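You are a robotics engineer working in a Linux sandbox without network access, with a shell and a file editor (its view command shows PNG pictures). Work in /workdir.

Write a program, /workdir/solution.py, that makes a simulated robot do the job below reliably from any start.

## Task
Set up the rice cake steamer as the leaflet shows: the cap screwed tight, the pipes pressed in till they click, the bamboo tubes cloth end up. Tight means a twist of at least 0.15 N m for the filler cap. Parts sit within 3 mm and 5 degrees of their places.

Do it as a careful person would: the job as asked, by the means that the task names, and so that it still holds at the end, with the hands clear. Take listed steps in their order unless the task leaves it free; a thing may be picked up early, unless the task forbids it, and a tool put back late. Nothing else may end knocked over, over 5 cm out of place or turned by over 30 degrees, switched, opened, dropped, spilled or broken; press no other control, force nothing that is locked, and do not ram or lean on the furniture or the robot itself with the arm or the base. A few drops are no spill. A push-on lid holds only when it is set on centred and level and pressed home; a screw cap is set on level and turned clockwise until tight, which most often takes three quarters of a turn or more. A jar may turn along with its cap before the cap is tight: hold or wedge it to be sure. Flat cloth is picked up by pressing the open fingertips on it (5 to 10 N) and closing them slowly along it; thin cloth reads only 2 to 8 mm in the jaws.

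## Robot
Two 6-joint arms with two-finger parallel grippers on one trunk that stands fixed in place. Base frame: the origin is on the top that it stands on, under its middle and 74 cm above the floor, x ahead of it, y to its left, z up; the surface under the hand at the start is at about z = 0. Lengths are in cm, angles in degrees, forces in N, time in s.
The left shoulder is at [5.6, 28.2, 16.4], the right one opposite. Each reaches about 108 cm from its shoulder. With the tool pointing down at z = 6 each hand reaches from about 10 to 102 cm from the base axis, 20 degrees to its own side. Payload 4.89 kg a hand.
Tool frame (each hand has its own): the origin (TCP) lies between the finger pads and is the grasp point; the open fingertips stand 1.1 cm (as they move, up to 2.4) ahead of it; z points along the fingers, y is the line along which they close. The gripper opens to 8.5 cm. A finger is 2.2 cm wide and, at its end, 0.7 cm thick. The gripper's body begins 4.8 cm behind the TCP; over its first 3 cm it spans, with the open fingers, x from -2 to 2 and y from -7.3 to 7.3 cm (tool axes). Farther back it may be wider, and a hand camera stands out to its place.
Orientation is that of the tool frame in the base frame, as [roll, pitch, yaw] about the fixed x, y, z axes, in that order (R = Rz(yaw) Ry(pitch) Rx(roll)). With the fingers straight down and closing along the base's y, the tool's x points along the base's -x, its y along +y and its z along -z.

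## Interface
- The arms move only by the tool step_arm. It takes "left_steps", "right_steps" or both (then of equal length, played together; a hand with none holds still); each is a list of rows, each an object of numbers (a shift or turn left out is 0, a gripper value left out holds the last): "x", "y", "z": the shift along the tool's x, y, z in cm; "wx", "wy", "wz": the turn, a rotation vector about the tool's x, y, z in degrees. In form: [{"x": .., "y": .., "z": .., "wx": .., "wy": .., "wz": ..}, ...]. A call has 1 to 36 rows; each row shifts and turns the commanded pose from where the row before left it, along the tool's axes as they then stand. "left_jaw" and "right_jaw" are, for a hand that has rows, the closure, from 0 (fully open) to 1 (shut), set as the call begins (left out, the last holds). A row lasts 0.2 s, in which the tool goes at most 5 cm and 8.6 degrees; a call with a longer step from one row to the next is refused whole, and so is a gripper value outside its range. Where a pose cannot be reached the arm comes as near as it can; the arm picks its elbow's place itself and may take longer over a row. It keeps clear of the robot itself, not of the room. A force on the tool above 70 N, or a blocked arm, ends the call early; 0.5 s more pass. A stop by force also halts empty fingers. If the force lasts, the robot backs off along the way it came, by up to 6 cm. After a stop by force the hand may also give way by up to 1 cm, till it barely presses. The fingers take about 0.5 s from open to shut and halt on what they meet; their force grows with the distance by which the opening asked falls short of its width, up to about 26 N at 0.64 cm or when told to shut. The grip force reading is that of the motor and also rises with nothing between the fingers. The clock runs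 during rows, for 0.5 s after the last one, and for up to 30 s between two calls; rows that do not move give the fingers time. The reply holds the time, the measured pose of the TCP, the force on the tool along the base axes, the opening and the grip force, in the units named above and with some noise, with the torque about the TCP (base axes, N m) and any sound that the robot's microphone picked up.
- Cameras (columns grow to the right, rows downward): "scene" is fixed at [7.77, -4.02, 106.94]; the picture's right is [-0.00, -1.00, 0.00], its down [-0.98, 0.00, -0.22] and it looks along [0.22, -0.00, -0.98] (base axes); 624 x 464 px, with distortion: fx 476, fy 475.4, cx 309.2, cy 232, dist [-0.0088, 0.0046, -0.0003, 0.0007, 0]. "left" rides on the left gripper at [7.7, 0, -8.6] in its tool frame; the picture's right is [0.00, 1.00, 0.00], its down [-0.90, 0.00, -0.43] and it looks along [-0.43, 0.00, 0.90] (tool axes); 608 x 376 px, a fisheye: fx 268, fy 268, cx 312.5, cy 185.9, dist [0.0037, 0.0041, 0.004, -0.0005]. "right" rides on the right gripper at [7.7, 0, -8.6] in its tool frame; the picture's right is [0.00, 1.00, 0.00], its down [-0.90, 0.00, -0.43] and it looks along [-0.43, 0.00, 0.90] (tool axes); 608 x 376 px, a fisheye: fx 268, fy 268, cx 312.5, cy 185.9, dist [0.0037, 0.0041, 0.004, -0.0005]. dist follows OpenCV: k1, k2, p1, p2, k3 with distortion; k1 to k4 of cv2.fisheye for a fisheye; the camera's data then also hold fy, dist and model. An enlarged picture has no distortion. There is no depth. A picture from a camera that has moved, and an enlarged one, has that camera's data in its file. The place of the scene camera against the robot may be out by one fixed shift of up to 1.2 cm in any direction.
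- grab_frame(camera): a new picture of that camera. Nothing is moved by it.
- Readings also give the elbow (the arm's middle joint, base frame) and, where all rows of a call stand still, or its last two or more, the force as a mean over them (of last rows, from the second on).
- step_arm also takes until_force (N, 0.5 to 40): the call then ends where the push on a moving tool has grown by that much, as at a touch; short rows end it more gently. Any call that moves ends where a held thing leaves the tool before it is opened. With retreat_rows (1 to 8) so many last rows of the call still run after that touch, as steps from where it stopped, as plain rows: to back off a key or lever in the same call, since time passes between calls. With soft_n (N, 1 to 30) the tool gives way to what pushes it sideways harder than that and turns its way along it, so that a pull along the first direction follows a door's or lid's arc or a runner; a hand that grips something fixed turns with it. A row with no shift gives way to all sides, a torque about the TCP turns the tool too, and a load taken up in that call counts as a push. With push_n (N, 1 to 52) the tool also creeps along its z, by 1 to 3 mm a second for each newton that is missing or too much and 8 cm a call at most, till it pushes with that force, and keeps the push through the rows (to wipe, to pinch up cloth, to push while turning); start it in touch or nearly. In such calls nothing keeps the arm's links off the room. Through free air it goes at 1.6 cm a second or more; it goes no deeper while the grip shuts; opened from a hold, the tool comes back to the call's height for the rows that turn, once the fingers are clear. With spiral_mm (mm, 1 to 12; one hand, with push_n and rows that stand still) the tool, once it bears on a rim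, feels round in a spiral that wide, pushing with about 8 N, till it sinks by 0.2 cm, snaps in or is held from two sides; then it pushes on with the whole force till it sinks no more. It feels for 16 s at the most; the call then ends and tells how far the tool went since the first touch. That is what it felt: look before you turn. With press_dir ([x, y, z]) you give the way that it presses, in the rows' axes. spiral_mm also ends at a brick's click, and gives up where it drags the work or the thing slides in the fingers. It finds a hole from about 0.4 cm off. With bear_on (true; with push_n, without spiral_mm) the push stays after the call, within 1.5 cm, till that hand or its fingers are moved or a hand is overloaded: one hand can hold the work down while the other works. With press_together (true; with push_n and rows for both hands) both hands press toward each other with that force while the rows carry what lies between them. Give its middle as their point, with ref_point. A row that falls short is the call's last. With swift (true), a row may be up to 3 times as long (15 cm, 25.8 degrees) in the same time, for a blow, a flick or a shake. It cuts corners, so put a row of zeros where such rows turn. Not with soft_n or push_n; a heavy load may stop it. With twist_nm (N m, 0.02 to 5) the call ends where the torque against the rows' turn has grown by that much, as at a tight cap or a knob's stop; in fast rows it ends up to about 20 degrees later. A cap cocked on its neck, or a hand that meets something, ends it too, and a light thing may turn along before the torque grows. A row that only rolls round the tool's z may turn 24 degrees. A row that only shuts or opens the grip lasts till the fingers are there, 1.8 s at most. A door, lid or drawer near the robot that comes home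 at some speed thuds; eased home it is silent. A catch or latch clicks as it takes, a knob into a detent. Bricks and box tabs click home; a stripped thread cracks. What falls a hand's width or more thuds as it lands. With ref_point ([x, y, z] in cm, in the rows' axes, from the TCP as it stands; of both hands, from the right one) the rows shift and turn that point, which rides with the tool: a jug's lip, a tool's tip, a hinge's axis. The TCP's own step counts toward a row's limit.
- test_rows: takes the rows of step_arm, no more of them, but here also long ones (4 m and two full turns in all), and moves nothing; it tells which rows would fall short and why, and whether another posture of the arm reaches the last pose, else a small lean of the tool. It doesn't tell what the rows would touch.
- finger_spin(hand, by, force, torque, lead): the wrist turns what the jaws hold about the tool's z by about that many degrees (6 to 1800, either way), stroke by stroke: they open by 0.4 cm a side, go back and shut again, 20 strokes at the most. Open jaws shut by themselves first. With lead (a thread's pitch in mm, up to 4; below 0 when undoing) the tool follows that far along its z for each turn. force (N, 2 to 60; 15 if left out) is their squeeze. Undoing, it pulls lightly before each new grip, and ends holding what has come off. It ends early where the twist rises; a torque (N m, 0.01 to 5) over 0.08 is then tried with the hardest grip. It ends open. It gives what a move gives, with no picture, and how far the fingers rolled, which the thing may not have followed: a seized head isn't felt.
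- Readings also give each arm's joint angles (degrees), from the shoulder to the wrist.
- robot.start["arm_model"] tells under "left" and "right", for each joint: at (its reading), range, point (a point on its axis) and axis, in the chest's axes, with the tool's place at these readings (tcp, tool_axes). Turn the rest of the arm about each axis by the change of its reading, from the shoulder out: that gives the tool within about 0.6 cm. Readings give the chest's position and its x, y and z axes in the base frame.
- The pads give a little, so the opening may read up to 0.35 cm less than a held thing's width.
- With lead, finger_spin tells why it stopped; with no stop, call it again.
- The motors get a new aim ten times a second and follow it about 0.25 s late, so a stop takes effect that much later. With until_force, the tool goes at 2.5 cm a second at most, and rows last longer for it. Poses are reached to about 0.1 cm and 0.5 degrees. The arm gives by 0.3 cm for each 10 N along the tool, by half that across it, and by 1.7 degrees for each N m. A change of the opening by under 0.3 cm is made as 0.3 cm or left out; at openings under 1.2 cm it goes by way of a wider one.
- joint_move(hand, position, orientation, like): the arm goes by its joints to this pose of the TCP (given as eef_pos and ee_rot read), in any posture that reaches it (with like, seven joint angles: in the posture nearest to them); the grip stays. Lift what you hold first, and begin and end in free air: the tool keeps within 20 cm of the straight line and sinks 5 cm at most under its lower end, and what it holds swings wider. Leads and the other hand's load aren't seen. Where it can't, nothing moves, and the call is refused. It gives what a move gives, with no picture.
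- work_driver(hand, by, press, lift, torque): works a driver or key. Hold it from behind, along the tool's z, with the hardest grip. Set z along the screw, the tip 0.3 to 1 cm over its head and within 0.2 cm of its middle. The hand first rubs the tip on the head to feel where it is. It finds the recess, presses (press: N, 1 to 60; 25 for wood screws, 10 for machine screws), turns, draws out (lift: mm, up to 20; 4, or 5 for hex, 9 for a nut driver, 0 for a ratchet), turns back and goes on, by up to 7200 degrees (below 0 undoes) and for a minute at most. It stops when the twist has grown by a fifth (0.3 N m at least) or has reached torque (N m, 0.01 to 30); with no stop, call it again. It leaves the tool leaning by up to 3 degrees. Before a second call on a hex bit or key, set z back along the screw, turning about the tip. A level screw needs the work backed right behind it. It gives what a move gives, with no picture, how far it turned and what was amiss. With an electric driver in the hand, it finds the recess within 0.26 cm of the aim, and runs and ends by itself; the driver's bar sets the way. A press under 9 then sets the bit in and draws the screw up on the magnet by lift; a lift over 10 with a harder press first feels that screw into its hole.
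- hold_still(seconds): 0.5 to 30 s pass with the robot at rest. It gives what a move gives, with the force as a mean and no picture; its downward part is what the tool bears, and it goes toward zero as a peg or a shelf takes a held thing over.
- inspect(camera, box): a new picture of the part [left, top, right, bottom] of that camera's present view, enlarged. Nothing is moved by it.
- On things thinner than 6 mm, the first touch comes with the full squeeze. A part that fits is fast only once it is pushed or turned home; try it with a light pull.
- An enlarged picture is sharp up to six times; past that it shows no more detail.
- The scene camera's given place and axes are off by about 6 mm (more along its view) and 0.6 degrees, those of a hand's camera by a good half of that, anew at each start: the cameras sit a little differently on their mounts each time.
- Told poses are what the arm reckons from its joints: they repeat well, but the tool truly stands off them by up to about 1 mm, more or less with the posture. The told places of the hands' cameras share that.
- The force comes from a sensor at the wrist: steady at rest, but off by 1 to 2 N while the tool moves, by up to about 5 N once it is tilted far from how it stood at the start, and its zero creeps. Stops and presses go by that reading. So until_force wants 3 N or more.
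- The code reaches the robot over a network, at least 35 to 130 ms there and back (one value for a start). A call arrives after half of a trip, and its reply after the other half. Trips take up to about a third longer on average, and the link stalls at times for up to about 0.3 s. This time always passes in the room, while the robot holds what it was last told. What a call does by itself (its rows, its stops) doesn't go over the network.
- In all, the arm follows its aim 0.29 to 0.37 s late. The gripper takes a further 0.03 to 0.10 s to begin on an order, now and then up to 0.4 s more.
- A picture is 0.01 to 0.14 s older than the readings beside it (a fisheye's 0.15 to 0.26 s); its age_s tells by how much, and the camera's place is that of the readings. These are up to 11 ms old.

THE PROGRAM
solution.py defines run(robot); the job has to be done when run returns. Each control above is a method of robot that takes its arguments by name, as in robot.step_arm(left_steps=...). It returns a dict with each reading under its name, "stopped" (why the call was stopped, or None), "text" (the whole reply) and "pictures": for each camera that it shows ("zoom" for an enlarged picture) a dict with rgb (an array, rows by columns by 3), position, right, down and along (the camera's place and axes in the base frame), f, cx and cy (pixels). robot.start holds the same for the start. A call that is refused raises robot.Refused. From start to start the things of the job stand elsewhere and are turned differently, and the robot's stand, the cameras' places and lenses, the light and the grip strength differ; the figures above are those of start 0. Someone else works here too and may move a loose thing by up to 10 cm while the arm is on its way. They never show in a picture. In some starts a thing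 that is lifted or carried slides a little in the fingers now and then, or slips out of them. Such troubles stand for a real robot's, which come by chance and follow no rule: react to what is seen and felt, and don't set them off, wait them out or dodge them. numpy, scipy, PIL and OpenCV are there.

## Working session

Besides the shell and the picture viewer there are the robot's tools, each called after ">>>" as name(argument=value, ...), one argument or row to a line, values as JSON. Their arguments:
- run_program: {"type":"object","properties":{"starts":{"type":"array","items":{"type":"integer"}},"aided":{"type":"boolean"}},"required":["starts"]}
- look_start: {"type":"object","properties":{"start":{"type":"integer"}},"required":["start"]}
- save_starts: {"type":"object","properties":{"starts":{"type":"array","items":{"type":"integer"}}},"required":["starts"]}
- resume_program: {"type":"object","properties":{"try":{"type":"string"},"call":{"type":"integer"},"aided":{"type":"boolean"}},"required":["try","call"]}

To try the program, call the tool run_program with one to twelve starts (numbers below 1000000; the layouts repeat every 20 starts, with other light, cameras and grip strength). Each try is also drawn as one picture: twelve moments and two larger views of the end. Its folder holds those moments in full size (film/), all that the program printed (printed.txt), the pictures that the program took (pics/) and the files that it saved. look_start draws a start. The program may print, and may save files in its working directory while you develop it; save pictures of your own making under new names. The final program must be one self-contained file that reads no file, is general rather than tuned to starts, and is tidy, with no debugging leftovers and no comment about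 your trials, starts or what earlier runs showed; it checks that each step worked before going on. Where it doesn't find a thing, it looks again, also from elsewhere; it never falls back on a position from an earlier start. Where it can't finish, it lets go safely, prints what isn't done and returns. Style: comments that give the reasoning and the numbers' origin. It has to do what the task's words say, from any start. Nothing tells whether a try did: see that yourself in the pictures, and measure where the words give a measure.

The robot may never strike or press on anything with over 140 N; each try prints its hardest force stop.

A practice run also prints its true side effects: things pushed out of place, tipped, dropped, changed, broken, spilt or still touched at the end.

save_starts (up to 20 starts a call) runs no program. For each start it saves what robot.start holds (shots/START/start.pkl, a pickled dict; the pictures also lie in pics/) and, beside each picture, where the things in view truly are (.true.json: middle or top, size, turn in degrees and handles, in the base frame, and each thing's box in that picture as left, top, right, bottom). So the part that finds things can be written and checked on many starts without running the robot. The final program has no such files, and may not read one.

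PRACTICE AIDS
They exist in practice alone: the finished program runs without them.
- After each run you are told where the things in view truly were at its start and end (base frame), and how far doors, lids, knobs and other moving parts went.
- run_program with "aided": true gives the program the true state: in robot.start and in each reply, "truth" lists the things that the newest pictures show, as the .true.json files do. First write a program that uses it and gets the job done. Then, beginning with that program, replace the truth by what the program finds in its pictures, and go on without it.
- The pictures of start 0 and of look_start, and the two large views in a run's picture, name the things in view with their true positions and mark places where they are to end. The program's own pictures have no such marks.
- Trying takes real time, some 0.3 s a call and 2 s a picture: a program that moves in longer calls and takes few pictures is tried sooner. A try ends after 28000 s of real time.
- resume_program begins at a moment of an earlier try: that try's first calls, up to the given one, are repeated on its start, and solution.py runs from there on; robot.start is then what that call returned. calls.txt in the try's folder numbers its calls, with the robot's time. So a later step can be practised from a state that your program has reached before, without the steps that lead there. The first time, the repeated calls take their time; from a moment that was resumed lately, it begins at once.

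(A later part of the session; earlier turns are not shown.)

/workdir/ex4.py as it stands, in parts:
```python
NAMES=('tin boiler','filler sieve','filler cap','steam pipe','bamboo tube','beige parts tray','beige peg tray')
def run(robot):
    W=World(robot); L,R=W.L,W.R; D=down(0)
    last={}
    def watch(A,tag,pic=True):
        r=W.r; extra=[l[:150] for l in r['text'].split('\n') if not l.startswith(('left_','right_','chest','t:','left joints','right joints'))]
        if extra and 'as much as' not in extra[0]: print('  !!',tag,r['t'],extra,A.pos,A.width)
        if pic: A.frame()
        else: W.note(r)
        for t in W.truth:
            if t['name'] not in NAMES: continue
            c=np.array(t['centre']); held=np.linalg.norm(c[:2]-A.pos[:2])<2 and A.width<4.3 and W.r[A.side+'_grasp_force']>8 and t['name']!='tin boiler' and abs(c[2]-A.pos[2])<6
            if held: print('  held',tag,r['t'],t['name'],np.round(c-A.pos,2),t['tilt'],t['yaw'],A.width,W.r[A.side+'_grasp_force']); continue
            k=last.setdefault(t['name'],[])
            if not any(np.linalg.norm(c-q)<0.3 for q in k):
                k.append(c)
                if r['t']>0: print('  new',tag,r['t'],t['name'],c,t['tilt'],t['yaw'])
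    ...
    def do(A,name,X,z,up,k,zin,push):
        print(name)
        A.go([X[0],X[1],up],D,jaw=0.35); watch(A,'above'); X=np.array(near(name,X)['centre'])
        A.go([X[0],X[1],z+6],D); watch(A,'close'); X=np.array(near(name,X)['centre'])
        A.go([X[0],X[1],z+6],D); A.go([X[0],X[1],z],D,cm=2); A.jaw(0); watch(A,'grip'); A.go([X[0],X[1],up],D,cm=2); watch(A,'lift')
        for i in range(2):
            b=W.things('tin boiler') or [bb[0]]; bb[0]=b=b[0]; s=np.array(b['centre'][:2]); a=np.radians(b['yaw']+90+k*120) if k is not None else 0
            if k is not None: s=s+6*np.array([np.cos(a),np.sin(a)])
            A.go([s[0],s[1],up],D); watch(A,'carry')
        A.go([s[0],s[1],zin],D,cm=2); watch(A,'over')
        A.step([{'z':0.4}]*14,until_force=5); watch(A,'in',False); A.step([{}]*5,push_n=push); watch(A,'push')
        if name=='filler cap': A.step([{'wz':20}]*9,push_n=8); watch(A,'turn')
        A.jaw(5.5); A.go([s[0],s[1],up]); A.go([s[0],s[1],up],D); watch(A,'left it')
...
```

```bash
cd /workdir; grep -v held runs/008_start6/printed.txt | cut -c1-260 | head -24; python3 - <<'EOF'
import re,glob,numpy as np
for d in sorted(glob.glob('runs/008_*')):
    prev=None
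    for l in open(d+'/printed.txt'):
        m=re.match(r'  held (\w+) ([\d.]+) (.*) \[(.*)\] (\d+) (\S+) (\S+)',l)
        if m:
            v=np.array(m[4].split(),float); cur=(v,int(m[5]),float(m[6]),float(m[7]))
            if prev and m[1] not in('grip','turn') and (np.abs(v-prev[0]).max()>0.17 or cur[1]>1 and prev[1]<=1 or abs(cur[2]-prev[2])>2): print(d[5:],l.strip(),'<-',prev)
            prev=cur
        elif 'new' in l and 'left it' not in l or ('!!' in l and 'snap' not in l and '6' not in d[-1]): print(d[5:],l.strip()[:200])
EOF
```

```text
filler sieve
  new left it 27.8 filler sieve [31.8 -8.4 10.6] 0 -102.0
filler cap
  !! left it 57.5 ['left hand out of reach, approached as far as the arm can: row 7 (row 7: joint 6 at its end (1 is at the shoulder); short by 0.1 cm and 8.0 degrees)'] [31.66 -8.56 18.74] 5.56
  new left it 57.5 filler cap [31.9 -8.4 12.2] 0 78.0
steam pipe
  !! above 58.5 ['left hand out of reach, approached as far as the arm can: row 1 (row 1: joint 6 at its end (1 is at the shoulder); short by 2.3 cm and 8.0 degrees)'] [31.64 -8.44 18.73] 5.56
  !! close 59.5 ['left hand out of reach, approached as far as the arm can: row 1 (row 1: joint 6 at its end (1 is at the shoulder); short by 2.3 cm and 8.0 degrees)'] [31.55 -8.44 18.75] 5.56
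  !! lift 64.2 ['left hand out of reach, approached as far as the arm can: row 1 (row 1: joint 6 at its end (1 is at the shoulder); short by 1.9 cm and 7.0 degrees)'] [31.42 -8.26 18.65] 0.0
  !! carry 65.2 ['left hand out of reach, approached as far as the arm can: row 1 (row 1: joint 6 at its end (1 is at the shoulder); short by 0.4 cm and 8.0 degrees)'] [31.34 -8.26 18.65] 0.0
  !! carry 66.2 ['left hand out of reach, approached as far as the arm can: row 1 (row 1: joint 6 at its end (1 is at the shoulder); short by 0.4 cm and 8.0 degrees)'] [31.22 -8.37 18.65] 0.0
  !! over 67.2 ['left hand out of reach, approached as far as the arm can: row 1 (row 1: joint 6 at its end (1 is at the shoulder); short by 0.5 cm and 8.0 degrees)'] [31.22 -8.39 18.67] 0.0
  !! left it 75.7 ['left hand out of reach, approached as far as the arm can: row 1 (row 1: joint 6 at its end (1 is at the shoulder); short by 0.4 cm and 8.0 degrees)'] [32.73 -8.69 16.63] 5.56
steam pipe
  !! above 76.7 ['left hand out of reach, approached as far as the arm can: row 1 (row 1: joint 6 at its end (1 is at the shoulder); short by 1.8 cm and 8.0 degrees)'] [32.63 -8.69 16.61] 5.56
  !! close 77.7 ['left hand out of reach, approached as far as the arm can: row 1 (row 1: joint 6 at its end (1 is at the shoulder); short by 1.8 cm and 8.0 degrees)'] [32.53 -8.7  16.65] 5.56
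  !! lift 82.4 ['left hand out of reach, approached as far as the arm can: row 1 (row 1: joint 6 at its end (1 is at the shoulder); short by 1.8 cm and 8.0 degrees)'] [32.41 -8.52 16.64] 0.0
  !! carry 83.4 ['left hand out of reach, approached as far as the arm can: row 1 (row 1: joint 6 at its end (1 is at the shoulder); short by 0.4 cm and 8.0 degrees)'] [32.31 -8.54 16.63] 0.0
  !! carry 84.4 ['left hand out of reach, approached as far as the arm can: row 1 (row 1: joint 6 at its end (1 is at the shoulder); short by 0.4 cm and 8.0 degrees)'] [32.22 -8.54 16.63] 0.0
  !! over 85.4 ['left hand out of reach, approached as far as the arm can: row 1 (row 1: joint 6 at its end (1 is at the shoulder); short by 0.4 cm and 8.0 degrees)'] [32.09 -8.65 16.63] 0.0
  !! left it 93.1 ['left hand out of reach, approached as far as the arm can: row 1 (row 1: joint 6 at its end (1 is at the shoulder); short by 0.2 cm and 8.0 degrees)'] [30.13 -5.01 17.71] 5.52
steam pipe
  !! above 94.1 ['left hand out of reach, approached as far as the arm can: row 1 (row 1: joint 6 at its end (1 is at the shoulder); short by 1.2 cm and 8.0 degrees)'] [30.02 -5.04 17.71] 5.52
  !! close 95.1 ['left hand out of reach, approached as far as the arm can: row 1 (row 1: joint 6 at its end (1 is at the shoulder); short by 1.2 cm and 8.0 degrees)'] [29.94 -5.01 17.73] 5.52
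008_start1 held over 43.8 filler sieve [-0.15  0.01 -4.2 ] 14 -101.0 4.04 44.6 <- (array([ 0.02,  0.04, -1.22]), 0, -99.0, 4.04)
008_start1 held over 43.8 filler cap [-0.05  0.01 -1.2 ] 0 -99.0 4.04 44.6 <- (array([-0.15,  0.01, -4.2 ]), 14, -101.0, 4.04)
008_start1 held in 45.5 filler sieve [-0.19  0.01 -3.07] 14 -100.0 4.04 44.2 <- (array([-0.05,  0.01, -1.2 ]), 0, -99.0, 4.04)
008_start1 held in 45.5 filler cap [-0.09  0.01 -1.17] 0 -99.0 4.04 44.2 <- (array([-0.19,  0.01, -3.07]), 14, -100.0, 4.04)
008_start1 held push 47.2 filler sieve [-0.16  0.09 -3.  ] 15 -100.0 4.04 43.8 <- (array([-0.09,  0.01, -1.17]), 0, -99.0, 4.04)
008_start1 held push 47.2 filler cap [-0.06 -0.01 -1.2 ] 0 -99.0 4.04 43.8 <- (array([-0.16,  0.09, -3.  ]), 15, -100.0, 4.04)
008_start1 held carry 73.2 steam pipe [-0.02  0.03 -1.79] 0 -101.0 1.68 44.8 <- (array([ 0.02, -0.04, -1.5 ]), 0, -99.0, 1.68)
008_start10 held lift 15.2 filler sieve [-0.12  0.08 -3.04] 0 -99.0 1.15 36.7 <- (array([ 0.  ,  0.08, -3.03]), 0, -96.0, 1.2)
008_start10 held over 44.6 filler sieve [ 0.05 -0.03 -5.46] 0 -99.0 4.03 35.9 <- (array([ 0.06,  0.  , -1.23]), 0, -97.0, 4.08)
008_start10 held over 44.6 filler cap [ 0.05  0.07 -1.26] 0 -99.0 4.03 35.9 <- (array([ 0.05, -0.03, -5.46]), 0, -99.0, 4.03)
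008_start10 held in 46.9 filler sieve [ 0.08  0.01 -2.91] 0 -99.0 4.03 35.7 <- (array([ 0.05,  0.07, -1.26]), 0, -99.0, 4.03)
008_start10 held in 46.9 filler cap [ 0.08  0.01 -1.21] 0 -99.0 4.03 35.7 <- (array([ 0.08,  0.01, -2.91]), 0, -99.0, 4.03)
008_start10 held push 48.6 filler sieve [ 0.08  0.01 -2.9 ] 0 -99.0 4.03 35.9 <- (array([ 0.08,  0.01, -1.21]), 0, -99.0, 4.03)
008_start10 held push 48.6 filler cap [ 0.08  0.01 -1.2 ] 0 -99.0 4.03 35.9 <- (array([ 0.08,  0.01, -2.9 ]), 0, -99.0, 4.03)
008_start10 held carry 74.6 steam pipe [ 0.    0.04 -1.8 ] 0 -100.0 1.68 36.8 <- (array([-0.07,  0.05, -1.55]), 0, -97.0, 1.68)
008_start10 held carry 200.8 bamboo tube [ 0.01  0.   -4.67] 2 -66.0 3.05 36.3 <- (array([-0.02,  0.02, -4.65]), 0, -82.0, 3.19)
008_start10 held over 203.2 bamboo tube [ 0.   -0.07 -4.69] 2 -65.0 3.05 36.1 <- (array([ 0.  , -0.08, -4.62]), 1, -66.0, 3.05)
008_start2 held over 47.6 filler sieve [-0.01  0.16 -5.34] 0 -99.0 4.03 30.7 <- (array([ 0.07,  0.01, -1.28]), 0, -100.0, 4.03)
008_start2 held over 47.6 filler cap [ 0.09 -0.04 -1.24] 0 -100.0 4.03 30.7 <- (array([-0.01,  0.16, -5.34]), 0, -99.0, 4.03)
008_start2 held in 49.9 filler sieve [ 0.09 -0.04 -2.94] 0 -99.0 4.03 31.1 <- (array([ 0.09, -0.04, -1.24]), 0, -100.0, 4.03)
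008_start2 held in 49.9 filler cap [ 0.09  0.06 -1.24] 0 -100.0 4.03 31.1 <- (array([ 0.09, -0.04, -2.94]), 0, -99.0, 4.03)
008_start2 held push 51.6 filler sieve [ 0.09 -0.04 -2.94] 0 -99.0 4.03 30.7 <- (array([ 0.09,  0.06, -1.24]), 0, -100.0, 4.03)
008_start2 held push 51.6 filler cap [ 0.09  0.06 -1.24] 0 -100.0 4.03 30.7 <- (array([ 0.09, -0.04, -2.94]), 0, -99.0, 4.03)
008_start2 new push 84.3 filler sieve [36.3  1.7 10.6] 0 -100.0
008_start3 new survey 6.2 beige parts tray [34.5 23.5  0.8] 0 -103.0
008_start3 new survey 6.2 beige peg tray [ 32.8 -38.3   1.1] 0 -88.0
008_start3 held over 44.8 filler sieve [ 0.07  0.02 -5.43] 0 -104.0 4.03 42.4 <- (array([ 0.  , -0.03, -1.16]), 0, -103.0, 4.03)
008_start3 held over 44.8 filler cap [-0.03  0.02 -1.13] 0 -103.0 4.03 42.4 <- (array([ 0.07,  0.02, -5.43]), 0, -104.0, 4.03)
008_start3 held in 47.1 filler sieve [-0.01  0.02 -2.88] 0 -104.0 4.03 42.9 <- (array([-0.03,  0.02, -1.13]), 0, -103.0, 4.03)
008_start3 held in 47.1 filler cap [-0.01  0.02 -1.18] 0 -103.0 4.03 42.9 <- (array([-0.01,  0.02, -2.88]), 0, -104.0, 4.03)
008_start3 held push 48.8 filler sieve [-0.01  0.02 -2.88] 0 -104.0 4.03 42.6 <- (array([-0.01,  0.02, -1.18]), 0, -103.0, 4.03)
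008_start3 held push 48.8 filler cap [-0.01  0.02 -1.18] 0 -103.0 4.03 42.6 <- (array([-0.01,  0.02, -2.88]), 0, -104.0, 4.03)
008_start5 new survey 6.8 beige peg tray [ 36.  -29.6   1.1] 0 -84.0
008_start5 held over 48.6 filler sieve [-0.04 -0.13 -5.4 ] 0 -98.0 4.05 27.7 <- (array([-0.05,  0.03, -1.22]), 1, -99.0, 4.05)
008_start5 held over 48.6 filler cap [-0.04 -0.03 -1.2 ] 1 -99.0 4.05 27.7 <- (array([-0.04, -0.13, -5.4 ]), 0, -98.0, 4.05)
008_start5 held in 51.0 filler sieve [-0.04 -0.11 -2.88] 0 -98.0 4.05 27.2 <- (array([-0.04, -0.03, -1.2 ]), 1, -99.0, 4.05)
008_start5 held in 51.0 filler cap [-0.04 -0.01 -1.18] 0 -99.0 4.05 27.2 <- (array([-0.04, -0.11, -2.88]), 0, -98.0, 4.05)
008_start5 held push 52.7 filler sieve [-0.04 -0.11 -2.88] 0 -98.0 4.05 27.3 <- (array([-0.04, -0.01, -1.18]), 0, -99.0, 4.05)
008_start5 held push 52.7 filler cap [-0.04 -0.01 -1.18] 0 -99.0 4.05 27.3 <- (array([-0.04, -0.11, -2.88]), 0, -98.0, 4.05)
008_start6 held over 45.3 filler sieve [-0.16 -0.01 -5.41] 0 -102.0 4.04 35.5 <- (array([ 0.07,  0.05, -1.18]), 0, -102.0, 4.04)
008_start6 held over 45.3 filler cap [ 0.04 -0.01 -1.11] 0 -103.0 4.04 35.5 <- (array([-0.16, -0.01, -5.41]), 0, -102.0, 4.04)
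008_start6 held in 47.7 filler sieve [-0.04  0.1  -2.83] 0 -102.0 4.04 35.0 <- (array([ 0.04, -0.01, -1.11]), 0, -103.0, 4.04)
008_start6 held in 47.7 filler cap [-0.04  0.   -1.13] 0 -103.0 4.04 35.0 <- (array([-0.04,  0.1 , -2.83]), 0, -102.0, 4.04)
008_start6 held push 49.4 filler sieve [-0.05  0.1  -2.83] 0 -102.0 4.04 35.4 <- (array([-0.04,  0.  , -1.13]), 0, -103.0, 4.04)
008_start6 held push 49.4 filler cap [-0.05  0.   -1.13] 0 -103.0 4.04 35.4 <- (array([-0.05,  0.1 , -2.83]), 0, -102.0, 4.04)
008_start6 held in 69.5 filler sieve [ 0.65  0.12 -5.69] 0 -102.0 0.0 26.1 <- (array([-0.17,  0.02, -1.08]), 0, 78.0, 4.04)
008_start6 held in 69.5 filler cap [ 0.65  0.02 -4.09] 0 78.0 0.0 26.1 <- (array([ 0.65,  0.12, -5.69]), 0, -102.0, 0.0)
008_start6 held push 71.2 filler sieve [ 0.65  0.12 -5.67] 0 -102.0 0.0 26.2 <- (array([ 0.65,  0.02, -4.09]), 0, 78.0, 0.0)
008_start6 held push 71.2 filler cap [ 0.65  0.02 -4.17] 0 78.0 0.0 26.2 <- (array([ 0.65,  0.12, -5.67]), 0, -102.0, 0.0)
008_start6 held in 86.7 filler sieve [-0.21  0.35 -5.69] 0 -102.0 0.0 26.9 <- (array([-0.19,  0.25, -4.43]), 0, 80.0, 0.0)
008_start6 held in 86.7 filler cap [-0.21  0.25 -4.09] 0 80.0 0.0 26.9 <- (array([-0.21,  0.35, -5.69]), 0, -102.0, 0.0)
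008_start6 held push 88.4 filler sieve [-0.2   0.35 -5.66] 0 -102.0 0.0 27.2 <- (array([-0.21,  0.25, -4.09]), 0, 80.0, 0.0)
008_start6 held push 88.4 filler cap [-0.2   0.25 -4.06] 0 80.0 0.0 27.2 <- (array([-0.2 ,  0.35, -5.66]), 0, -102.0, 0.0)
008_start6 held carry 127.5 bamboo tube [-0.26  0.13 -4.58] 5 -90.0 3.24 35.6 <- (array([-0.01,  0.01, -4.65]), 0, -90.0, 3.24)
008_start6 held carry 149.6 bamboo tube [-0.09  0.12 -4.67] 2 -91.0 3.24 36.6 <- (array([-0.05, -0.02, -4.65]), 0, -90.0, 3.24)
008_start6 held carry 171.6 bamboo tube [ 0.01  0.14 -4.56] 2 -90.0 3.24 35.9 <- (array([-0.03,  0.09, -4.59]), 1, -90.0, 3.24)
008_start8 new survey 6.2 beige peg tray [ 37.3 -39.4   1.1] 0 -87.0
008_start8 held over 44.5 filler sieve [ 0.    0.02 -5.4 ] 0 -102.0 4.05 26.1 <- (array([ 0.  ,  0.01, -1.18]), 0, -102.0, 4.05)
008_start8 held over 44.5 filler cap [ 0.    0.02 -1.2 ] 0 -102.0 4.05 26.1 <- (array([ 0.  ,  0.02, -5.4 ]), 0, -102.0, 4.05)
008_start8 held in 46.7 filler sieve [-0.01  0.06 -2.91] 0 -103.0 4.05 26.1 <- (array([ 0.  ,  0.02, -1.2 ]), 0, -102.0, 4.05)
008_start8 held in 46.7 filler cap [-0.01  0.06 -1.21] 0 -102.0 4.05 26.1 <- (array([-0.01,  0.06, -2.91]), 0, -103.0, 4.05)
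008_start8 held push 48.4 filler sieve [-0.01  0.1  -2.91] 0 -103.0 4.05 25.6 <- (array([-0.01,  0.06, -1.21]), 0, -102.0, 4.05)
008_start8 held push 48.4 filler cap [-0.01  0.   -1.21] 0 -102.0 4.05 25.6 <- (array([-0.01,  0.1 , -2.91]), 0, -103.0, 4.05)
008_start9 held over 45.8 filler sieve [ 0.01  0.   -5.41] 0 -101.0 4.05 28.8 <- (array([ 0.04,  0.03, -1.22]), 0, -101.0, 4.05)
008_start9 held over 45.8 filler cap [ 0.01  0.   -1.21] 0 -101.0 4.05 28.8 <- (array([ 0.01,  0.  , -5.41]), 0, -101.0, 4.05)
008_start9 held in 48.1 filler sieve [ 0.05  0.01 -2.9 ] 0 -101.0 4.0 29.2 <- (array([ 0.01,  0.  , -1.21]), 0, -101.0, 4.05)
008_start9 held in 48.1 filler cap [ 0.05  0.01 -1.2 ] 0 -101.0 4.0 29.2 <- (array([ 0.05,  0.01, -2.9 ]), 0, -101.0, 4.0)
008_start9 held push 49.8 filler sieve [ 0.05  0.01 -2.9 ] 0 -101.0 4.05 28.6 <- (array([ 0.05,  0.01, -1.2 ]), 0, -101.0, 4.0)
008_start9 held push 49.8 filler cap [ 0.05  0.01 -1.2 ] 0 -101.0 4.05 28.6 <- (array([ 0.05,  0.01, -2.9 ]), 0, -101.0, 4.05)
008_start9 held push 81.6 steam pipe [ 0.    0.05 -1.41] 0 -102.0 1.68 28.7 <- (array([ 0.06,  0.05, -1.59]), 0, -102.0, 1.68)
```

```bash
cd /workdir; sed -i "s/A.step(\[{'wz':20}\]\*9,push_n=8)/A.step([{'wz':20}]*4,push_n=8)/" ex4.py; sed -i "s/^def run(robot):/LOG=open('log.txt','w')\ndef print(*a): LOG.write(' '.join(map(str,a))+'\\\\n'); LOG.flush()\ndef run(robot):/" ex4.py; sed -i "s/if held: print/if held and t['name']!=cur[0]: continue\n            if held: print/; s/        print(name)/        print(name); cur[0]=name/; s/    last={}/    last={}; cur=[0]/" ex4.py; cat base_lib.py ex4.py > solution.py; python3 -m py_compile solution.py; cat > anom.py <<'EOF'
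import re,glob,sys,numpy as np
for d in sorted(glob.glob(sys.argv[1])):
    prev=None; n=0
    for l in open(d+'/log.txt'):
        m=re.match(r'  held (\w+) ([\d.]+) (.*) \[(.*)\] (\d+) (\S+) (\S+)',l)
        if m:
            v=np.array(m[4].split(),float); cur=(v,int(m[5]),float(m[6]),float(m[7]))
            if prev and m[1] not in('grip','turn') and (np.abs(v-prev[0]).max()>0.2 or cur[1]>2 and prev[1]<=2 or abs(cur[2]-prev[2])>5): print(d[9:],m[1],m[2],m[3],'d',np.round(v-prev[0],2),'tilt',cur[1],'dyaw',cur[2]-prev[2])
            prev=cur
        elif ('new' in l and 'left it' not in l and 'survey' not in l and 'tray' not in l) or ('!!' in l and 'snap' not in l):
            n+=1
            if n<7: print(d[9:],l.strip()[:260])
EOF
```

```text
(no output)
```

>>> run_program(
  starts=[4,7,11,12,13,14,15,16,17,18,19,26],
  aided=true,
)

```text
start 4: the program ran to its end; ended at 235 s after 192 calls; force stops 0; side effects: none; picture: runs/009_start4/film.png
truly, at the start (base frame, cm): tin boiler middle [28.9, -8.9, 5.5], turned -88.0 degrees; bamboo tube middle [29.7, -31.9, 6.4], turned -79.0 degrees; bamboo tube middle [31.3, -40.2, 6.4], turned -79.0 degrees; bamboo tube middle [32.8, -48.6, 6.4], turned -79.0 degrees; filler sieve middle [28.1, 18.8, 2.1], turned -102.0 degrees; steam pipe middle [41.7, 29.7, 3.1], turned -102.0 degrees; steam pipe middle [39.9, 21.4, 3.1], turned -102.0 degrees; steam pipe middle [38.2, 13.1, 3.1], turned -102.0 degrees; filler cap middle [30.2, 28.6, 2.1], turned -102.0 degrees; steamer leaflet middle [60.6, -8.4, 13.3], turned -90.0 degrees; beige peg tray middle [31.3, -40.2, 1.1], turned -79.0 degrees; yellow t-shirt middle [46.0, 53.3, 2.6], its own corners (two of the hem, then the upper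 outer ends) [[42.5, 55.0, 0.2], [41.1, 53.1, 0.2], [45.9, 44.6, 0.1], [37.3, 63.0, 0.1]], the middle of its top edge [47.0, 58.6, 0.2], 24% lying open; beige parts tray middle [36.0, 22.2, 0.8], turned -102.0 degrees
truly, at the end (base frame, cm): tin boiler middle [29.0, -8.9, 5.5], turned -88.0 degrees; bamboo tube middle [35.0, -8.7, 16.1], turned -78.0 degrees; bamboo tube middle [25.8, -3.8, 16.1], turned -66.0 degrees; bamboo tube middle [26.1, -14.2, 16.1], turned -78.0 degrees; steam pipe middle [35.0, -8.7, 11.2], turned -102.0 degrees; steam pipe middle [25.8, -3.8, 11.2], turned -102.0 degrees; steam pipe middle [26.2, -14.2, 11.2], turned -102.0 degrees; filler cap middle [29.0, -8.9, 12.2], turned 178.0 degrees; beige parts tray middle [36.0, 22.2, 0.8], turned -102.0 degrees; beige peg tray middle [31.3, -40.2, 1.1], turned -79.0 degrees; steamer leaflet middle [60.6, -8.4, 13.3], turned -90.0 degrees; yellow t-shirt middle [46.0, 53.3, 2.6], its own corners (two of the hem, then the upper outer ends) [[42.5, 55.0, 0.2], [41.1, 53.1, 0.2], [45.9, 44.6, 0.1], [37.3, 63.0, 0.1]], the middle of its top edge [47.0, 58.6, 0.2], 24% lying open

start 7: the program ran to its end; ended at 221 s after 192 calls; force stops 0; side effects: none; picture: runs/009_start7/film.png
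truly, at the start (base frame, cm): tin boiler middle [37.5, 1.2, 5.5], turned -84.0 degrees; bamboo tube middle [36.3, -20.7, 6.4], turned -85.0 degrees; bamboo tube middle [37.1, -29.2, 6.4], turned -85.0 degrees; bamboo tube middle [37.9, -37.6, 6.4], turned -85.0 degrees; filler sieve middle [31.1, 29.9, 2.1], turned -99.0 degrees; steam pipe middle [44.2, 41.4, 3.1], turned -99.0 degrees; steam pipe middle [42.8, 33.0, 3.1], turned -99.0 degrees; steam pipe middle [41.4, 24.6, 3.1], turned -99.0 degrees; filler cap middle [32.7, 39.7, 2.1], turned -99.0 degrees; yellow t-shirt middle [51.0, 63.3, 2.6], its own corners (two of the hem, then the upper outer ends) [[47.5, 65.0, 0.2], [46.1, 63.1, 0.2], [50.9, 54.6, 0.1], [42.3, 73.0, 0.1]], the middle of its top edge [52.0, 68.6, 0.2], 24% lying open; beige parts tray middle [38.8, 33.7, 0.8], turned -99.0 degrees; steamer leaflet middle [65.6, 1.6, 13.3], turned -90.0 degrees
truly, at the end (base frame, cm): tin boiler middle [37.5, 1.2, 5.5], turned -84.0 degrees; bamboo tube middle [43.4, 1.8, 16.1], turned -84.0 degrees; bamboo tube middle [34.0, 6.1, 16.1], turned -85.0 degrees; bamboo tube middle [35.0, -4.3, 16.1], turned -85.0 degrees; steam pipe middle [43.5, 1.8, 11.2], turned -99.0 degrees; steam pipe middle [34.0, 6.0, 11.2], turned -100.0 degrees; steam pipe middle [35.0, -4.3, 11.2], turned -100.0 degrees; filler cap middle [37.5, 1.2, 12.2], turned -179.0 degrees; beige parts tray middle [38.8, 33.7, 0.8], turned -99.0 degrees; steamer leaflet middle [65.6, 1.6, 13.3], turned -90.0 degrees; beige peg tray middle [37.1, -29.2, 1.1], turned -85.0 degrees

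start 11: the program ran to its end; ended at 213 s after 192 calls; force stops 0; side effects: none; picture: runs/009_start11/film.png
truly, at the start (base frame, cm): tin boiler middle [32.6, -8.0, 5.5], turned -90.0 degrees; bamboo tube middle [32.8, -29.6, 6.4], turned -87.0 degrees; bamboo tube middle [33.2, -38.1, 6.4], turned -87.0 degrees; bamboo tube middle [33.6, -46.6, 6.4], turned -87.0 degrees; filler sieve middle [26.1, 20.1, 2.1], turned -102.0 degrees; steam pipe middle [39.7, 31.0, 3.1], turned -102.0 degrees; steam pipe middle [37.9, 22.7, 3.1], turned -102.0 degrees; steam pipe middle [36.1, 14.4, 3.1], turned -102.0 degrees; filler cap middle [28.2, 29.9, 2.1], turned -102.0 degrees; steamer leaflet middle [60.6, -8.4, 13.3], turned -90.0 degrees; yellow t-shirt middle [46.0, 53.3, 2.6], its own corners (two of the hem, then the upper outer ends) [[42.5, 55.0, 0.2], [41.1, 53.1, 0.2], [45.9, 44.6, 0.1], [37.3, 63.0, 0.1]], the middle of its top edge [47.0, 58.6, 0.2], 24% lying open; beige peg tray middle [33.2, -38.1, 1.1], turned -87.0 degrees
truly, at the end (base frame, cm): tin boiler middle [32.7, -8.0, 5.5], turned -90.0 degrees; bamboo tube middle [38.7, -8.0, 16.1], turned -87.0 degrees; bamboo tube middle [29.7, -2.8, 16.1], turned -87.0 degrees; bamboo tube middle [29.7, -13.2, 16.1], turned -87.0 degrees; steam pipe middle [38.7, -8.0, 11.2], turned -102.0 degrees; steam pipe middle [29.7, -2.8, 11.2], turned -101.0 degrees; steam pipe middle [29.7, -13.2, 11.2], turned -102.0 degrees; filler cap middle [32.7, -8.0, 12.2], turned 179.0 degrees; beige parts tray middle [34.0, 23.5, 0.8], turned -102.0 degrees; steamer leaflet middle [60.6, -8.4, 13.3], turned -90.0 degrees; beige peg tray middle [33.2, -38.1, 1.1], turned -87.0 degrees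; yellow t-shirt middle [46.0, 53.3, 2.6], its own corners (two of the hem, then the upper outer ends) [[42.5, 55.0, 0.2], [41.1, 53.1, 0.2], [45.9, 44.6, 0.1], [37.3, 63.0, 0.1]], the middle of its top edge [47.0, 58.6, 0.2], 24% lying open

start 12: the program ran to its end; ended at 205 s after 192 calls; force stops 0; side effects: none; picture: runs/009_start12/film.png
truly, at the start (base frame, cm): tin boiler middle [33.7, -8.8, 5.5], turned -88.0 degrees; bamboo tube middle [31.8, -31.9, 6.4], turned -94.0 degrees; bamboo tube middle [31.3, -40.4, 6.4], turned -94.0 degrees; bamboo tube middle [30.7, -48.9, 6.4], turned -94.0 degrees; filler sieve middle [28.1, 18.3, 2.1], turned -101.0 degrees; steam pipe middle [41.4, 29.5, 3.1], turned -101.0 degrees; steam pipe middle [39.8, 21.2, 3.1], turned -101.0 degrees; steam pipe middle [38.3, 12.8, 3.1], turned -101.0 degrees; filler cap middle [29.9, 28.1, 2.1], turned -101.0 degrees; steamer leaflet middle [60.6, -8.4, 13.3], turned -90.0 degrees; beige parts tray middle [35.9, 21.9, 0.8], turned -101.0 degrees; yellow t-shirt middle [46.0, 53.3, 2.6], its own corners (two of the hem, then the upper outer ends) [[42.5, 55.0, 0.2], [41.1, 53.1, 0.2], [45.9, 44.6, 0.1], [37.3, 63.0, 0.1]], the middle of its top edge [47.0, 58.6, 0.2], 24% lying open
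truly, at the end (base frame, cm): tin boiler middle [33.7, -8.8, 5.5], turned -88.0 degrees; bamboo tube middle [39.6, -8.6, 16.1], turned -94.0 degrees; bamboo tube middle [30.5, -3.7, 16.1], turned -114.0 degrees; bamboo tube middle [30.9, -14.1, 16.1], turned -94.0 degrees; steam pipe middle [39.7, -8.6, 11.2], turned -101.0 degrees; steam pipe middle [30.5, -3.8, 11.2], turned -101.0 degrees; steam pipe middle [30.9, -14.2, 11.2], turned -101.0 degrees; filler cap middle [33.7, -8.8, 12.2], turned 179.0 degrees; beige parts tray middle [35.9, 21.9, 0.8], turned -101.0 degrees; steamer leaflet middle [60.6, -8.4, 13.3], turned -90.0 degrees; beige peg tray middle [31.3, -40.4, 1.1], turned -94.0 degrees; yellow t-shirt middle [46.0, 53.3, 2.6], its own corners (two of the hem, then the upper outer ends) [[42.5, 55.0, 0.2], [41.1, 53.1, 0.2], [45.9, 44.6, 0.1], [37.3, 63.0, 0.1]], the middle of its top edge [47.0, 58.6, 0.2], 24% lying open

start 13: the program ran to its end; ended at 214 s after 192 calls; force stops 0; side effects: none; picture: runs/009_start13/film.png
truly, at the start (base frame, cm): tin boiler middle [30.3, -7.4, 5.5], turned -88.0 degrees; bamboo tube middle [31.7, -31.7, 6.4], turned -89.0 degrees; bamboo tube middle [31.8, -40.2, 6.4], turned -89.0 degrees; bamboo tube middle [31.9, -48.7, 6.4], turned -89.0 degrees; filler sieve middle [25.8, 20.0, 2.1], turned -101.0 degrees; steam pipe middle [39.2, 31.1, 3.1], turned -101.0 degrees; steam pipe middle [37.5, 22.7, 3.1], turned -101.0 degrees; steam pipe middle [35.9, 14.4, 3.1], turned -101.0 degrees; filler cap middle [27.7, 29.8, 2.1], turned -101.0 degrees; steamer leaflet middle [60.6, -8.4, 13.3], turned -90.0 degrees; beige parts tray middle [33.6, 23.5, 0.8], turned -101.0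 degrees; yellow t-shirt middle [46.0, 53.3, 2.6], its own corners (two of the hem, then the upper outer ends) [[42.5, 55.0, 0.2], [41.1, 53.1, 0.2], [45.9, 44.6, 0.1], [37.3, 63.0, 0.1]], the middle of its top edge [47.0, 58.6, 0.2], 24% lying open; beige peg tray middle [31.8, -40.2, 1.1], turned -89.0 degrees
truly, at the end (base frame, cm): tin boiler middle [30.4, -7.4, 5.5], turned -88.0 degrees; bamboo tube middle [36.4, -7.2, 16.1], turned -83.0 degrees; bamboo tube middle [27.3, -2.3, 16.1], turned -83.0 degrees; bamboo tube middle [27.5, -12.7, 16.1], turned -89.0 degrees; steam pipe middle [36.4, -7.2, 11.2], turned -101.0 degrees; steam pipe middle [27.2, -2.3, 11.2], turned -101.0 degrees; steam pipe middle [27.6, -12.7, 11.2], turned -101.0 degrees; filler cap middle [30.4, -7.4, 12.2], turned 179.0 degrees; beige parts tray middle [33.6, 23.5, 0.8], turned -101.0 degrees; steamer leaflet middle [60.6, -8.4, 13.3], turned -90.0 degrees; beige peg tray middle [31.8, -40.2, 1.1], turned -89.0 degrees; yellow t-shirt middle [46.0, 53.3, 2.6], its own corners (two of the hem, then the upper outer ends) [[42.5, 55.0, 0.2], [41.1, 53.1, 0.2], [45.9, 44.6, 0.1], [37.3, 63.0, 0.1]], the middle of its top edge [47.0, 58.6, 0.2], 24% lying open

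start 14: the program ran to its end; ended at 221 s after 192 calls; force stops 0; side effects: none; picture: runs/009_start14/film.png
truly, at the start (base frame, cm): tin boiler middle [30.5, -7.6, 5.5], turned -86.0 degrees; bamboo tube middle [32.0, -30.1, 6.4], turned -85.0 degrees; bamboo tube middle [32.8, -38.6, 6.4], turned -85.0 degrees; bamboo tube middle [33.6, -47.0, 6.4], turned -85.0 degrees; filler sieve middle [26.1, 20.1, 2.1], turned -102.0 degrees; steam pipe middle [39.7, 31.0, 3.1], turned -102.0 degrees; steam pipe middle [37.9, 22.7, 3.1], turned -102.0 degrees; steam pipe middle [36.1, 14.4, 3.1], turned -102.0 degrees; filler cap middle [28.2, 29.9, 2.1], turned -102.0 degrees; steamer leaflet middle [60.6, -8.4, 13.3], turned -90.0 degrees; beige parts tray middle [34.0, 23.5, 0.8], turned -102.0 degrees; yellow t-shirt middle [46.0, 53.3, 2.6], its own corners (two of the hem, then the upper outer ends) [[42.5, 55.0, 0.2], [41.1, 53.1, 0.2], [45.9, 44.6, 0.1], [37.3, 63.0, 0.1]], the middle of its top edge [47.0, 58.6, 0.2], 24% lying open
truly, at the end (base frame, cm): tin boiler middle [30.6, -7.6, 5.5], turned -87.0 degrees; bamboo tube middle [36.6, -7.3, 16.1], turned -85.0 degrees; bamboo tube middle [27.3, -2.6, 16.1], turned -85.0 degrees; bamboo tube middle [27.9, -13.0, 16.1], turned -85.0 degrees; steam pipe middle [36.6, -7.3, 11.2], turned -102.0 degrees; steam pipe middle [27.3, -2.6, 11.2], turned -102.0 degrees; steam pipe middle [27.9, -13.0, 11.2], turned -102.0 degrees; filler cap middle [30.6, -7.6, 12.2], turned 178.0 degrees; beige parts tray middle [34.0, 23.5, 0.8], turned -102.0 degrees; steamer leaflet middle [60.6, -8.4, 13.3], turned -90.0 degrees; beige peg tray middle [32.8, -38.6, 1.1], turned -85.0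 degrees; yellow t-shirt middle [46.0, 53.3, 2.6], its own corners (two of the hem, then the upper outer ends) [[42.5, 55.0, 0.2], [41.1, 53.1, 0.2], [45.9, 44.6, 0.1], [37.3, 63.0, 0.1]], the middle of its top edge [47.0, 58.6, 0.2], 24% lying open

start 15: the program ran to its end; ended at 226 s after 192 calls; force stops 0; side effects: none; picture: runs/009_start15/film.png
truly, at the start (base frame, cm): tin boiler middle [33.9, 0.5, 5.5], turned -92.0 degrees; bamboo tube middle [36.1, -21.5, 6.4], turned -86.0 degrees; bamboo tube middle [36.6, -30.0, 6.4], turned -86.0 degrees; bamboo tube middle [37.2, -38.5, 6.4], turned -86.0 degrees; filler sieve middle [30.6, 27.8, 2.1], turned -96.0 degrees; steam pipe middle [42.9, 40.1, 3.1], turned -96.0 degrees; steam pipe middle [42.1, 31.6, 3.1], turned -96.0 degrees; steam pipe middle [41.2, 23.2, 3.1], turned -96.0 degrees; filler cap middle [31.6, 37.7, 2.1], turned -96.0 degrees; steamer leaflet middle [65.6, 1.6, 13.3], turned -90.0 degrees; yellow t-shirt middle [51.0, 63.3, 2.6], its own corners (two of the hem, then the upper outer ends) [[47.5, 65.0, 0.2], [46.1, 63.1, 0.2], [50.9, 54.6, 0.1], [42.3, 73.0, 0.1]], the middle of its top edge [52.0, 68.6, 0.2], 24% lying open; beige parts tray middle [38.1, 32.0, 0.8], turned -96.0 degrees
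truly, at the end (base frame, cm): tin boiler middle [33.9, 0.5, 5.5], turned -92.0 degrees; bamboo tube middle [39.9, 0.3, 16.1], turned -86.0 degrees; bamboo tube middle [31.1, 5.8, 16.1], turned -86.0 degrees; bamboo tube middle [30.7, -4.6, 16.1], turned -68.0 degrees; filler sieve middle [38.6, 26.5, 2.1], turned -96.0 degrees; steam pipe middle [39.9, 0.3, 11.2], turned -96.0 degrees; steam pipe middle [31.1, 5.8, 11.2], turned -97.0 degrees; steam pipe middle [30.7, -4.6, 11.2], turned -96.0 degrees; filler cap middle [33.9, 0.5, 12.2], turned -176.0 degrees; beige parts tray middle [38.1, 32.0, 0.8], turned -96.0 degrees; beige peg tray middle [36.6, -30.0, 1.1], turned -86.0 degrees; steamer leaflet middle [65.6, 1.6, 13.3], turned -90.0 degrees

start 16: the program ran to its end; ended at 217 s after 192 calls; force stops 0; side effects: none; picture: runs/009_start16/film.png
truly, at the start (base frame, cm): tin boiler middle [28.8, -7.4, 5.5], turned -91.0 degrees; bamboo tube middle [32.0, -30.4, 6.4], turned -96.0 degrees; bamboo tube middle [31.1, -38.8, 6.4], turned -96.0 degrees; bamboo tube middle [30.1, -47.3, 6.4], turned -96.0 degrees; filler sieve middle [26.1, 20.1, 2.1], turned -102.0 degrees; steam pipe middle [39.7, 31.0, 3.1], turned -102.0 degrees; steam pipe middle [37.9, 22.7, 3.1], turned -102.0 degrees; steam pipe middle [36.1, 14.4, 3.1], turned -102.0 degrees; filler cap middle [28.2, 29.9, 2.1], turned -102.0 degrees; steamer leaflet middle [60.5, -7.8, 13.3], turned -90.0 degrees; beige parts tray middle [34.0, 23.5, 0.8], turned -102.0 degrees; yellow t-shirt middle [46.0, 53.3, 2.6], its own corners (two of the hem, then the upper outer ends) [[42.5, 55.0, 0.2], [41.1, 53.1, 0.2], [45.9, 44.7, 0.1], [37.3, 63.0, 0.1]], the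 middle of its top edge [47.0, 58.7, 0.2], 24% lying open
truly, at the end (base frame, cm): tin boiler middle [28.8, -7.4, 5.5], turned -91.0 degrees; bamboo tube middle [34.8, -7.5, 16.1], turned -97.0 degrees; bamboo tube middle [25.9, -2.1, 16.1], turned -97.0 degrees; bamboo tube middle [25.7, -12.6, 16.1], turned -113.0 degrees; steam pipe middle [34.8, -7.5, 11.2], turned -102.0 degrees; steam pipe middle [25.8, -2.2, 11.2], turned -102.0 degrees; steam pipe middle [25.7, -12.5, 11.2], turned -101.0 degrees; filler cap middle [28.8, -7.4, 12.2], turned 179.0 degrees; beige parts tray middle [34.0, 23.5, 0.8], turned -102.0 degrees; beige peg tray middle [31.1, -38.8, 1.1], turned -96.0 degrees; steamer leaflet middle [60.5, -7.8, 13.3], turned -90.0 degrees; yellow t-shirt middle [46.0, 53.3, 2.6], its own corners (two of the hem, then the upper outer ends) [[42.5, 55.0, 0.2], [41.1, 53.1, 0.2], [45.9, 44.7, 0.1], [37.3, 63.0, 0.1]], the middle of its top edge [47.0, 58.7, 0.2], 24% lying open

start 17: the program ran to its end; ended at 222 s after 192 calls; force stops 0; side effects: none; picture: runs/009_start17/film.png
truly, at the start (base frame, cm): tin boiler middle [36.0, 1.7, 5.5], turned -85.0 degrees; bamboo tube middle [37.0, -18.7, 6.4], turned -89.0 degrees; bamboo tube middle [37.1, -27.2, 6.4], turned -89.0 degrees; bamboo tube middle [37.3, -35.7, 6.4], turned -89.0 degrees; filler sieve middle [31.1, 30.1, 2.1], turned -102.0 degrees; steam pipe middle [44.7, 41.0, 3.1], turned -102.0 degrees; steam pipe middle [42.9, 32.7, 3.1], turned -102.0 degrees; steam pipe middle [41.1, 24.4, 3.1], turned -102.0 degrees; filler cap middle [33.2, 39.9, 2.1], turned -102.0 degrees; steamer leaflet middle [65.1, 3.1, 13.3], turned -91.0 degrees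; yellow t-shirt middle [51.0, 63.3, 2.6], its own corners (two of the hem, then the upper outer ends) [[47.5, 65.0, 0.2], [46.1, 63.1, 0.2], [50.9, 54.6, 0.1], [42.3, 73.0, 0.1]], the middle of its top edge [52.0, 68.6, 0.2], 24% lying open; beige parts tray middle [39.0, 33.5, 0.8], turned -102.0 degrees
truly, at the end (base frame, cm): tin boiler middle [35.9, 1.7, 5.5], turned -85.0 degrees; bamboo tube middle [41.9, 2.2, 16.1], turned -89.0 degrees; bamboo tube middle [32.5, 6.6, 16.1], turned -89.0 degrees; bamboo tube middle [33.3, -3.7, 16.1], turned -82.0 degrees; steam pipe middle [41.9, 2.2, 11.2], turned -101.0 degrees; steam pipe middle [32.5, 6.7, 11.2], turned -102.0 degrees; steam pipe middle [33.3, -3.7, 11.2], turned -102.0 degrees; filler cap middle [35.9, 1.7, 12.2], turned 179.0 degrees; beige parts tray middle [39.0, 33.5, 0.8], turned -102.0 degrees; beige peg tray middle [37.1, -27.2, 1.1], turned -89.0 degrees; steamer leaflet middle [65.1, 3.1, 13.3], turned -91.0 degrees

start 18: the program ran to its end; ended at 202 s after 192 calls; force stops 0; side effects: none; picture: runs/009_start18/film.png
truly, at the start (base frame, cm): tin boiler middle [33.3, -3.3, 5.5], turned -98.0 degrees; bamboo tube middle [36.8, -24.5, 6.4], turned -87.0 degrees; bamboo tube middle [37.3, -33.0, 6.4], turned -87.0 degrees; bamboo tube middle [37.8, -41.5, 6.4], turned -87.0 degrees; filler sieve middle [31.6, 24.6, 2.1], turned -100.0 degrees; steam pipe middle [44.8, 35.9, 3.1], turned -100.0 degrees; steam pipe middle [43.3, 27.6, 3.1], turned -100.0 degrees; steam pipe middle [41.9, 19.2, 3.1], turned -100.0 degrees; filler cap middle [33.4, 34.4, 2.1], turned -100.0 degrees; steamer leaflet middle [65.6, -3.4, 13.3], turned -90.0 degrees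; yellow t-shirt middle [51.0, 58.3, 2.6], its own corners (two of the hem, then the upper outer ends) [[47.5, 60.0, 0.2], [46.1, 58.1, 0.2], [50.9, 49.6, 0.1], [42.3, 68.0, 0.1]], the middle of its top edge [52.0, 63.6, 0.2], 24% lying open; beige parts tray middle [39.4, 28.3, 0.8], turned -100.0 degrees; beige peg tray middle [37.3, -33.0, 1.1], turned -87.0 degrees
truly, at the end (base frame, cm): tin boiler middle [33.4, -3.3, 5.5], turned -98.0 degrees; bamboo tube middle [39.4, -4.1, 16.1], turned -87.0 degrees; bamboo tube middle [31.2, 2.3, 16.1], turned -85.0 degrees; bamboo tube middle [29.7, -8.0, 16.1], turned -87.0 degrees; steam pipe middle [39.4, -4.1, 11.2], turned -100.0 degrees; steam pipe middle [31.2, 2.3, 11.2], turned -101.0 degrees; steam pipe middle [29.7, -8.0, 11.2], turned -101.0 degrees; filler cap middle [33.4, -3.3, 12.2], turned 179.0 degrees; beige parts tray middle [39.4, 28.3, 0.8], turned -100.0 degrees; beige peg tray middle [37.3, -33.0, 1.1], turned -87.0 degrees; steamer leaflet middle [65.6, -3.4, 13.3], turned -90.0 degrees

start 19: the program ran to its end; ended at 216 s after 192 calls; force stops 0; side effects: none; picture: runs/009_start19/film.png
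truly, at the start (base frame, cm): tin boiler middle [37.8, -3.6, 5.5], turned -93.0 degrees; bamboo tube middle [36.5, -25.0, 6.4], turned -91.0 degrees; bamboo tube middle [36.4, -33.5, 6.4], turned -91.0 degrees; bamboo tube middle [36.3, -42.0, 6.4], turned -91.0 degrees; filler sieve middle [31.6, 21.6, 2.1], turned -93.0 degrees; steam pipe middle [43.3, 34.4, 3.1], turned -93.0 degrees; steam pipe middle [42.8, 25.9, 3.1], turned -93.0 degrees; steam pipe middle [42.4, 17.5, 3.1], turned -93.0 degrees; filler cap middle [32.1, 31.5, 2.1], turned -93.0 degrees; steamer leaflet middle [65.6, -3.4, 13.3], turned -90.0 degrees; yellow t-shirt middle [51.0, 58.3, 2.6], its own corners (two of the hem, then the upper outer ends) [[47.5, 60.0, 0.2], [46.1, 58.1, 0.2], [50.9, 49.6, 0.1], [42.3, 68.0, 0.1]], the middle of its top edge [52.0, 63.6, 0.2], 24% lying open; beige parts tray middle [38.8, 26.2, 0.8], turned -93.0 degrees; beige peg tray middle [36.4, -33.5, 1.1], turned -91.0 degrees
truly, at the end (base frame, cm): tin boiler middle [37.8, -3.7, 5.5], turned -93.0 degrees; bamboo tube middle [43.8, -4.0, 16.1], turned -91.0 degrees; bamboo tube middle [35.1, 1.6, 16.1], turned -90.0 degrees; bamboo tube middle [34.6, -8.7, 16.1], turned -91.0 degrees; steam pipe middle [43.8, -3.9, 11.2], turned -94.0 degrees; steam pipe middle [35.1, 1.7, 11.2], turned -94.0 degrees; steam pipe middle [34.6, -8.7, 11.2], turned -94.0 degrees; filler cap middle [37.8, -3.7, 12.2], turned -173.0 degrees; beige parts tray middle [38.8, 26.1, 0.8], turned -93.0 degrees; steamer leaflet middle [65.6, -3.4, 13.3], turned -90.0 degrees; beige peg tray middle [36.4, -33.5, 1.1], turned -91.0 degrees

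start 26: the program ran to its end; ended at 204 s after 192 calls; force stops 0; side effects: none; picture: runs/009_start26/film.png
truly, at the start (base frame, cm): tin boiler middle [31.9, -8.4, 5.5], turned -95.0 degrees; bamboo tube middle [32.0, -29.2, 6.4], turned -90.0 degrees; bamboo tube middle [32.0, -37.7, 6.4], turned -90.0 degrees; bamboo tube middle [32.0, -46.2, 6.4], turned -90.0 degrees; filler sieve middle [26.0, 19.7, 2.1], turned -102.0 degrees; steam pipe middle [39.6, 30.5, 3.1], turned -102.0 degrees; steam pipe middle [37.8, 22.2, 3.1], turned -102.0 degrees; steam pipe middle [36.0, 13.9, 3.1], turned -102.0 degrees; filler cap middle [28.1, 29.4, 2.1], turned -102.0 degrees; steamer leaflet middle [60.6, -8.4, 13.3], turned -90.0 degrees; beige parts tray middle [33.9, 23.1, 0.8], turned -102.0 degrees; yellow t-shirt middle [46.0, 53.3, 2.6], its own corners (two of the hem, then the upper outer ends) [[42.5, 55.0, 0.2], [41.1, 53.1, 0.2], [45.9, 44.6, 0.1], [37.3, 63.0, 0.1]], the middle of its top edge [47.0, 58.6, 0.2], 24% lying open
truly, at the end (base frame, cm): tin boiler middle [31.9, -8.4, 5.5], turned -96.0 degrees; bamboo tube middle [37.9, -9.0, 16.1], turned -90.0 degrees; bamboo tube middle [29.4, -2.9, 16.1], turned -90.0 degrees; bamboo tube middle [28.4, -13.2, 16.1], turned -90.0 degrees; steam pipe middle [37.9, -9.0, 11.2], turned -103.0 degrees; steam pipe middle [29.4, -2.9, 11.2], turned -102.0 degrees; steam pipe middle [28.4, -13.3, 11.2], turned -102.0 degrees; filler cap middle [31.9, -8.4, 12.2], turned 178.0 degrees; beige parts tray middle [33.9, 23.1, 0.8], turned -102.0 degrees; beige peg tray middle [32.0, -37.7, 1.1], turned -90.0 degrees; steamer leaflet middle [60.6, -8.4, 13.3], turned -90.0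 degrees; yellow t-shirt middle [46.0, 53.3, 2.6], its own corners (two of the hem, then the upper outer ends) [[42.5, 55.0, 0.2], [41.1, 53.1, 0.2], [45.9, 44.6, 0.1], [37.3, 63.0, 0.1]], the middle of its top edge [47.0, 58.6, 0.2], 24% lying open
```

```bash
cd /workdir; python3 anom.py 'runs/009_*'
```

```text
start11 !! survey 6.3 ['head pan, tilt: [-9.6, 62.4]'] [34.   22.03 36.05] 8.53
start11 !! above 8.3 ['head pan, tilt: [-9.6, 62.4]'] [26.1  20.07 17.97] 5.51
start11 !! close 9.6 ['head pan, tilt: [-9.6, 62.4]'] [26.05 20.13 11.17] 5.51
start11 !! grip 14.0 ['head pan, tilt: [-9.6, 62.4]'] [26.06 20.09  5.14] 1.16
start11 !! lift 16.4 ['head pan, tilt: [-9.6, 62.4]'] [26.15 20.09 17.98] 1.16
start11 !! carry 18.9 ['head pan, tilt: [-9.6, 62.4]'] [32.64 -7.99 17.92] 1.16
start12 lift 67.0 steam pipe d [-0.08  0.   -1.2 ] tilt 0 dyaw 0.0
start12 push 75.5 steam pipe d [-0.05 -0.02  0.39] tilt 0 dyaw 0.0
start12 push 123.2 steam pipe d [-0.02  0.01  0.35] tilt 0 dyaw 0.0
start12 lift 165.9 bamboo tube d [ 0.07  0.07 -1.4 ] tilt 1 dyaw -6.0
start12 in 173.9 bamboo tube d [ 0.01 -0.02  0.19] tilt 0 dyaw -14.0
start13 carry 148.1 bamboo tube d [0.04 0.   0.01] tilt 0 dyaw 6.0
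start13 carry 174.4 bamboo tube d [ 0.02 -0.09  0.01] tilt 0 dyaw 6.0
start15 new grip 15.2 filler sieve [38.6 26.5  2.1] 0 -96.0
start15 new lift 210.5 bamboo tube [ 37.1 -38.5  21.4] 1 -77.0
start15 new carry 213.4 bamboo tube [30.8 -4.6 21.6] 0 -77.0
start15 new over 216.9 bamboo tube [30.7 -4.6 18.7] 0 -68.0
start15 new in 219.4 bamboo tube [30.7 -4.6 16.1] 0 -68.0
start16 lift 96.2 steam pipe d [ 0.06  0.09 -1.17] tilt 1 dyaw 0.0
start16 carry 123.3 steam pipe d [-0.08 -0.01 -0.32] tilt 1 dyaw 0.0
start16 new lift 202.7 bamboo tube [ 30.1 -47.3  21.4] 0 -112.0
start16 new carry 205.6 bamboo tube [ 25.8 -12.6  21. ] 0 -112.0
start16 new over 208.3 bamboo tube [ 25.7 -12.6  18.2] 0 -112.0
start16 new in 210.5 bamboo tube [ 25.7 -12.5  16.1] 0 -113.0
start17 in 51.3 filler cap d [-0.01 -0.02  0.22] tilt 0 dyaw 0.0
start17 lift 73.5 steam pipe d [-0.06 -0.01 -0.36] tilt 0 dyaw 1.0
start17 carry 127.5 steam pipe d [ 0.    0.03 -0.3 ] tilt 0 dyaw 0.0
start17 carry 209.4 bamboo tube d [-0.05 -0.1   0.02] tilt 1 dyaw 7.0
start18 lift 38.3 filler cap d [-0.06  0.02  0.33] tilt 0 dyaw -1.0
start18 lift 163.7 bamboo tube d [-0.01  0.   -0.77] tilt 1 dyaw 2.0
start4 carry 192.8 bamboo tube d [0.19 0.   0.  ] tilt 2 dyaw 13.0
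```

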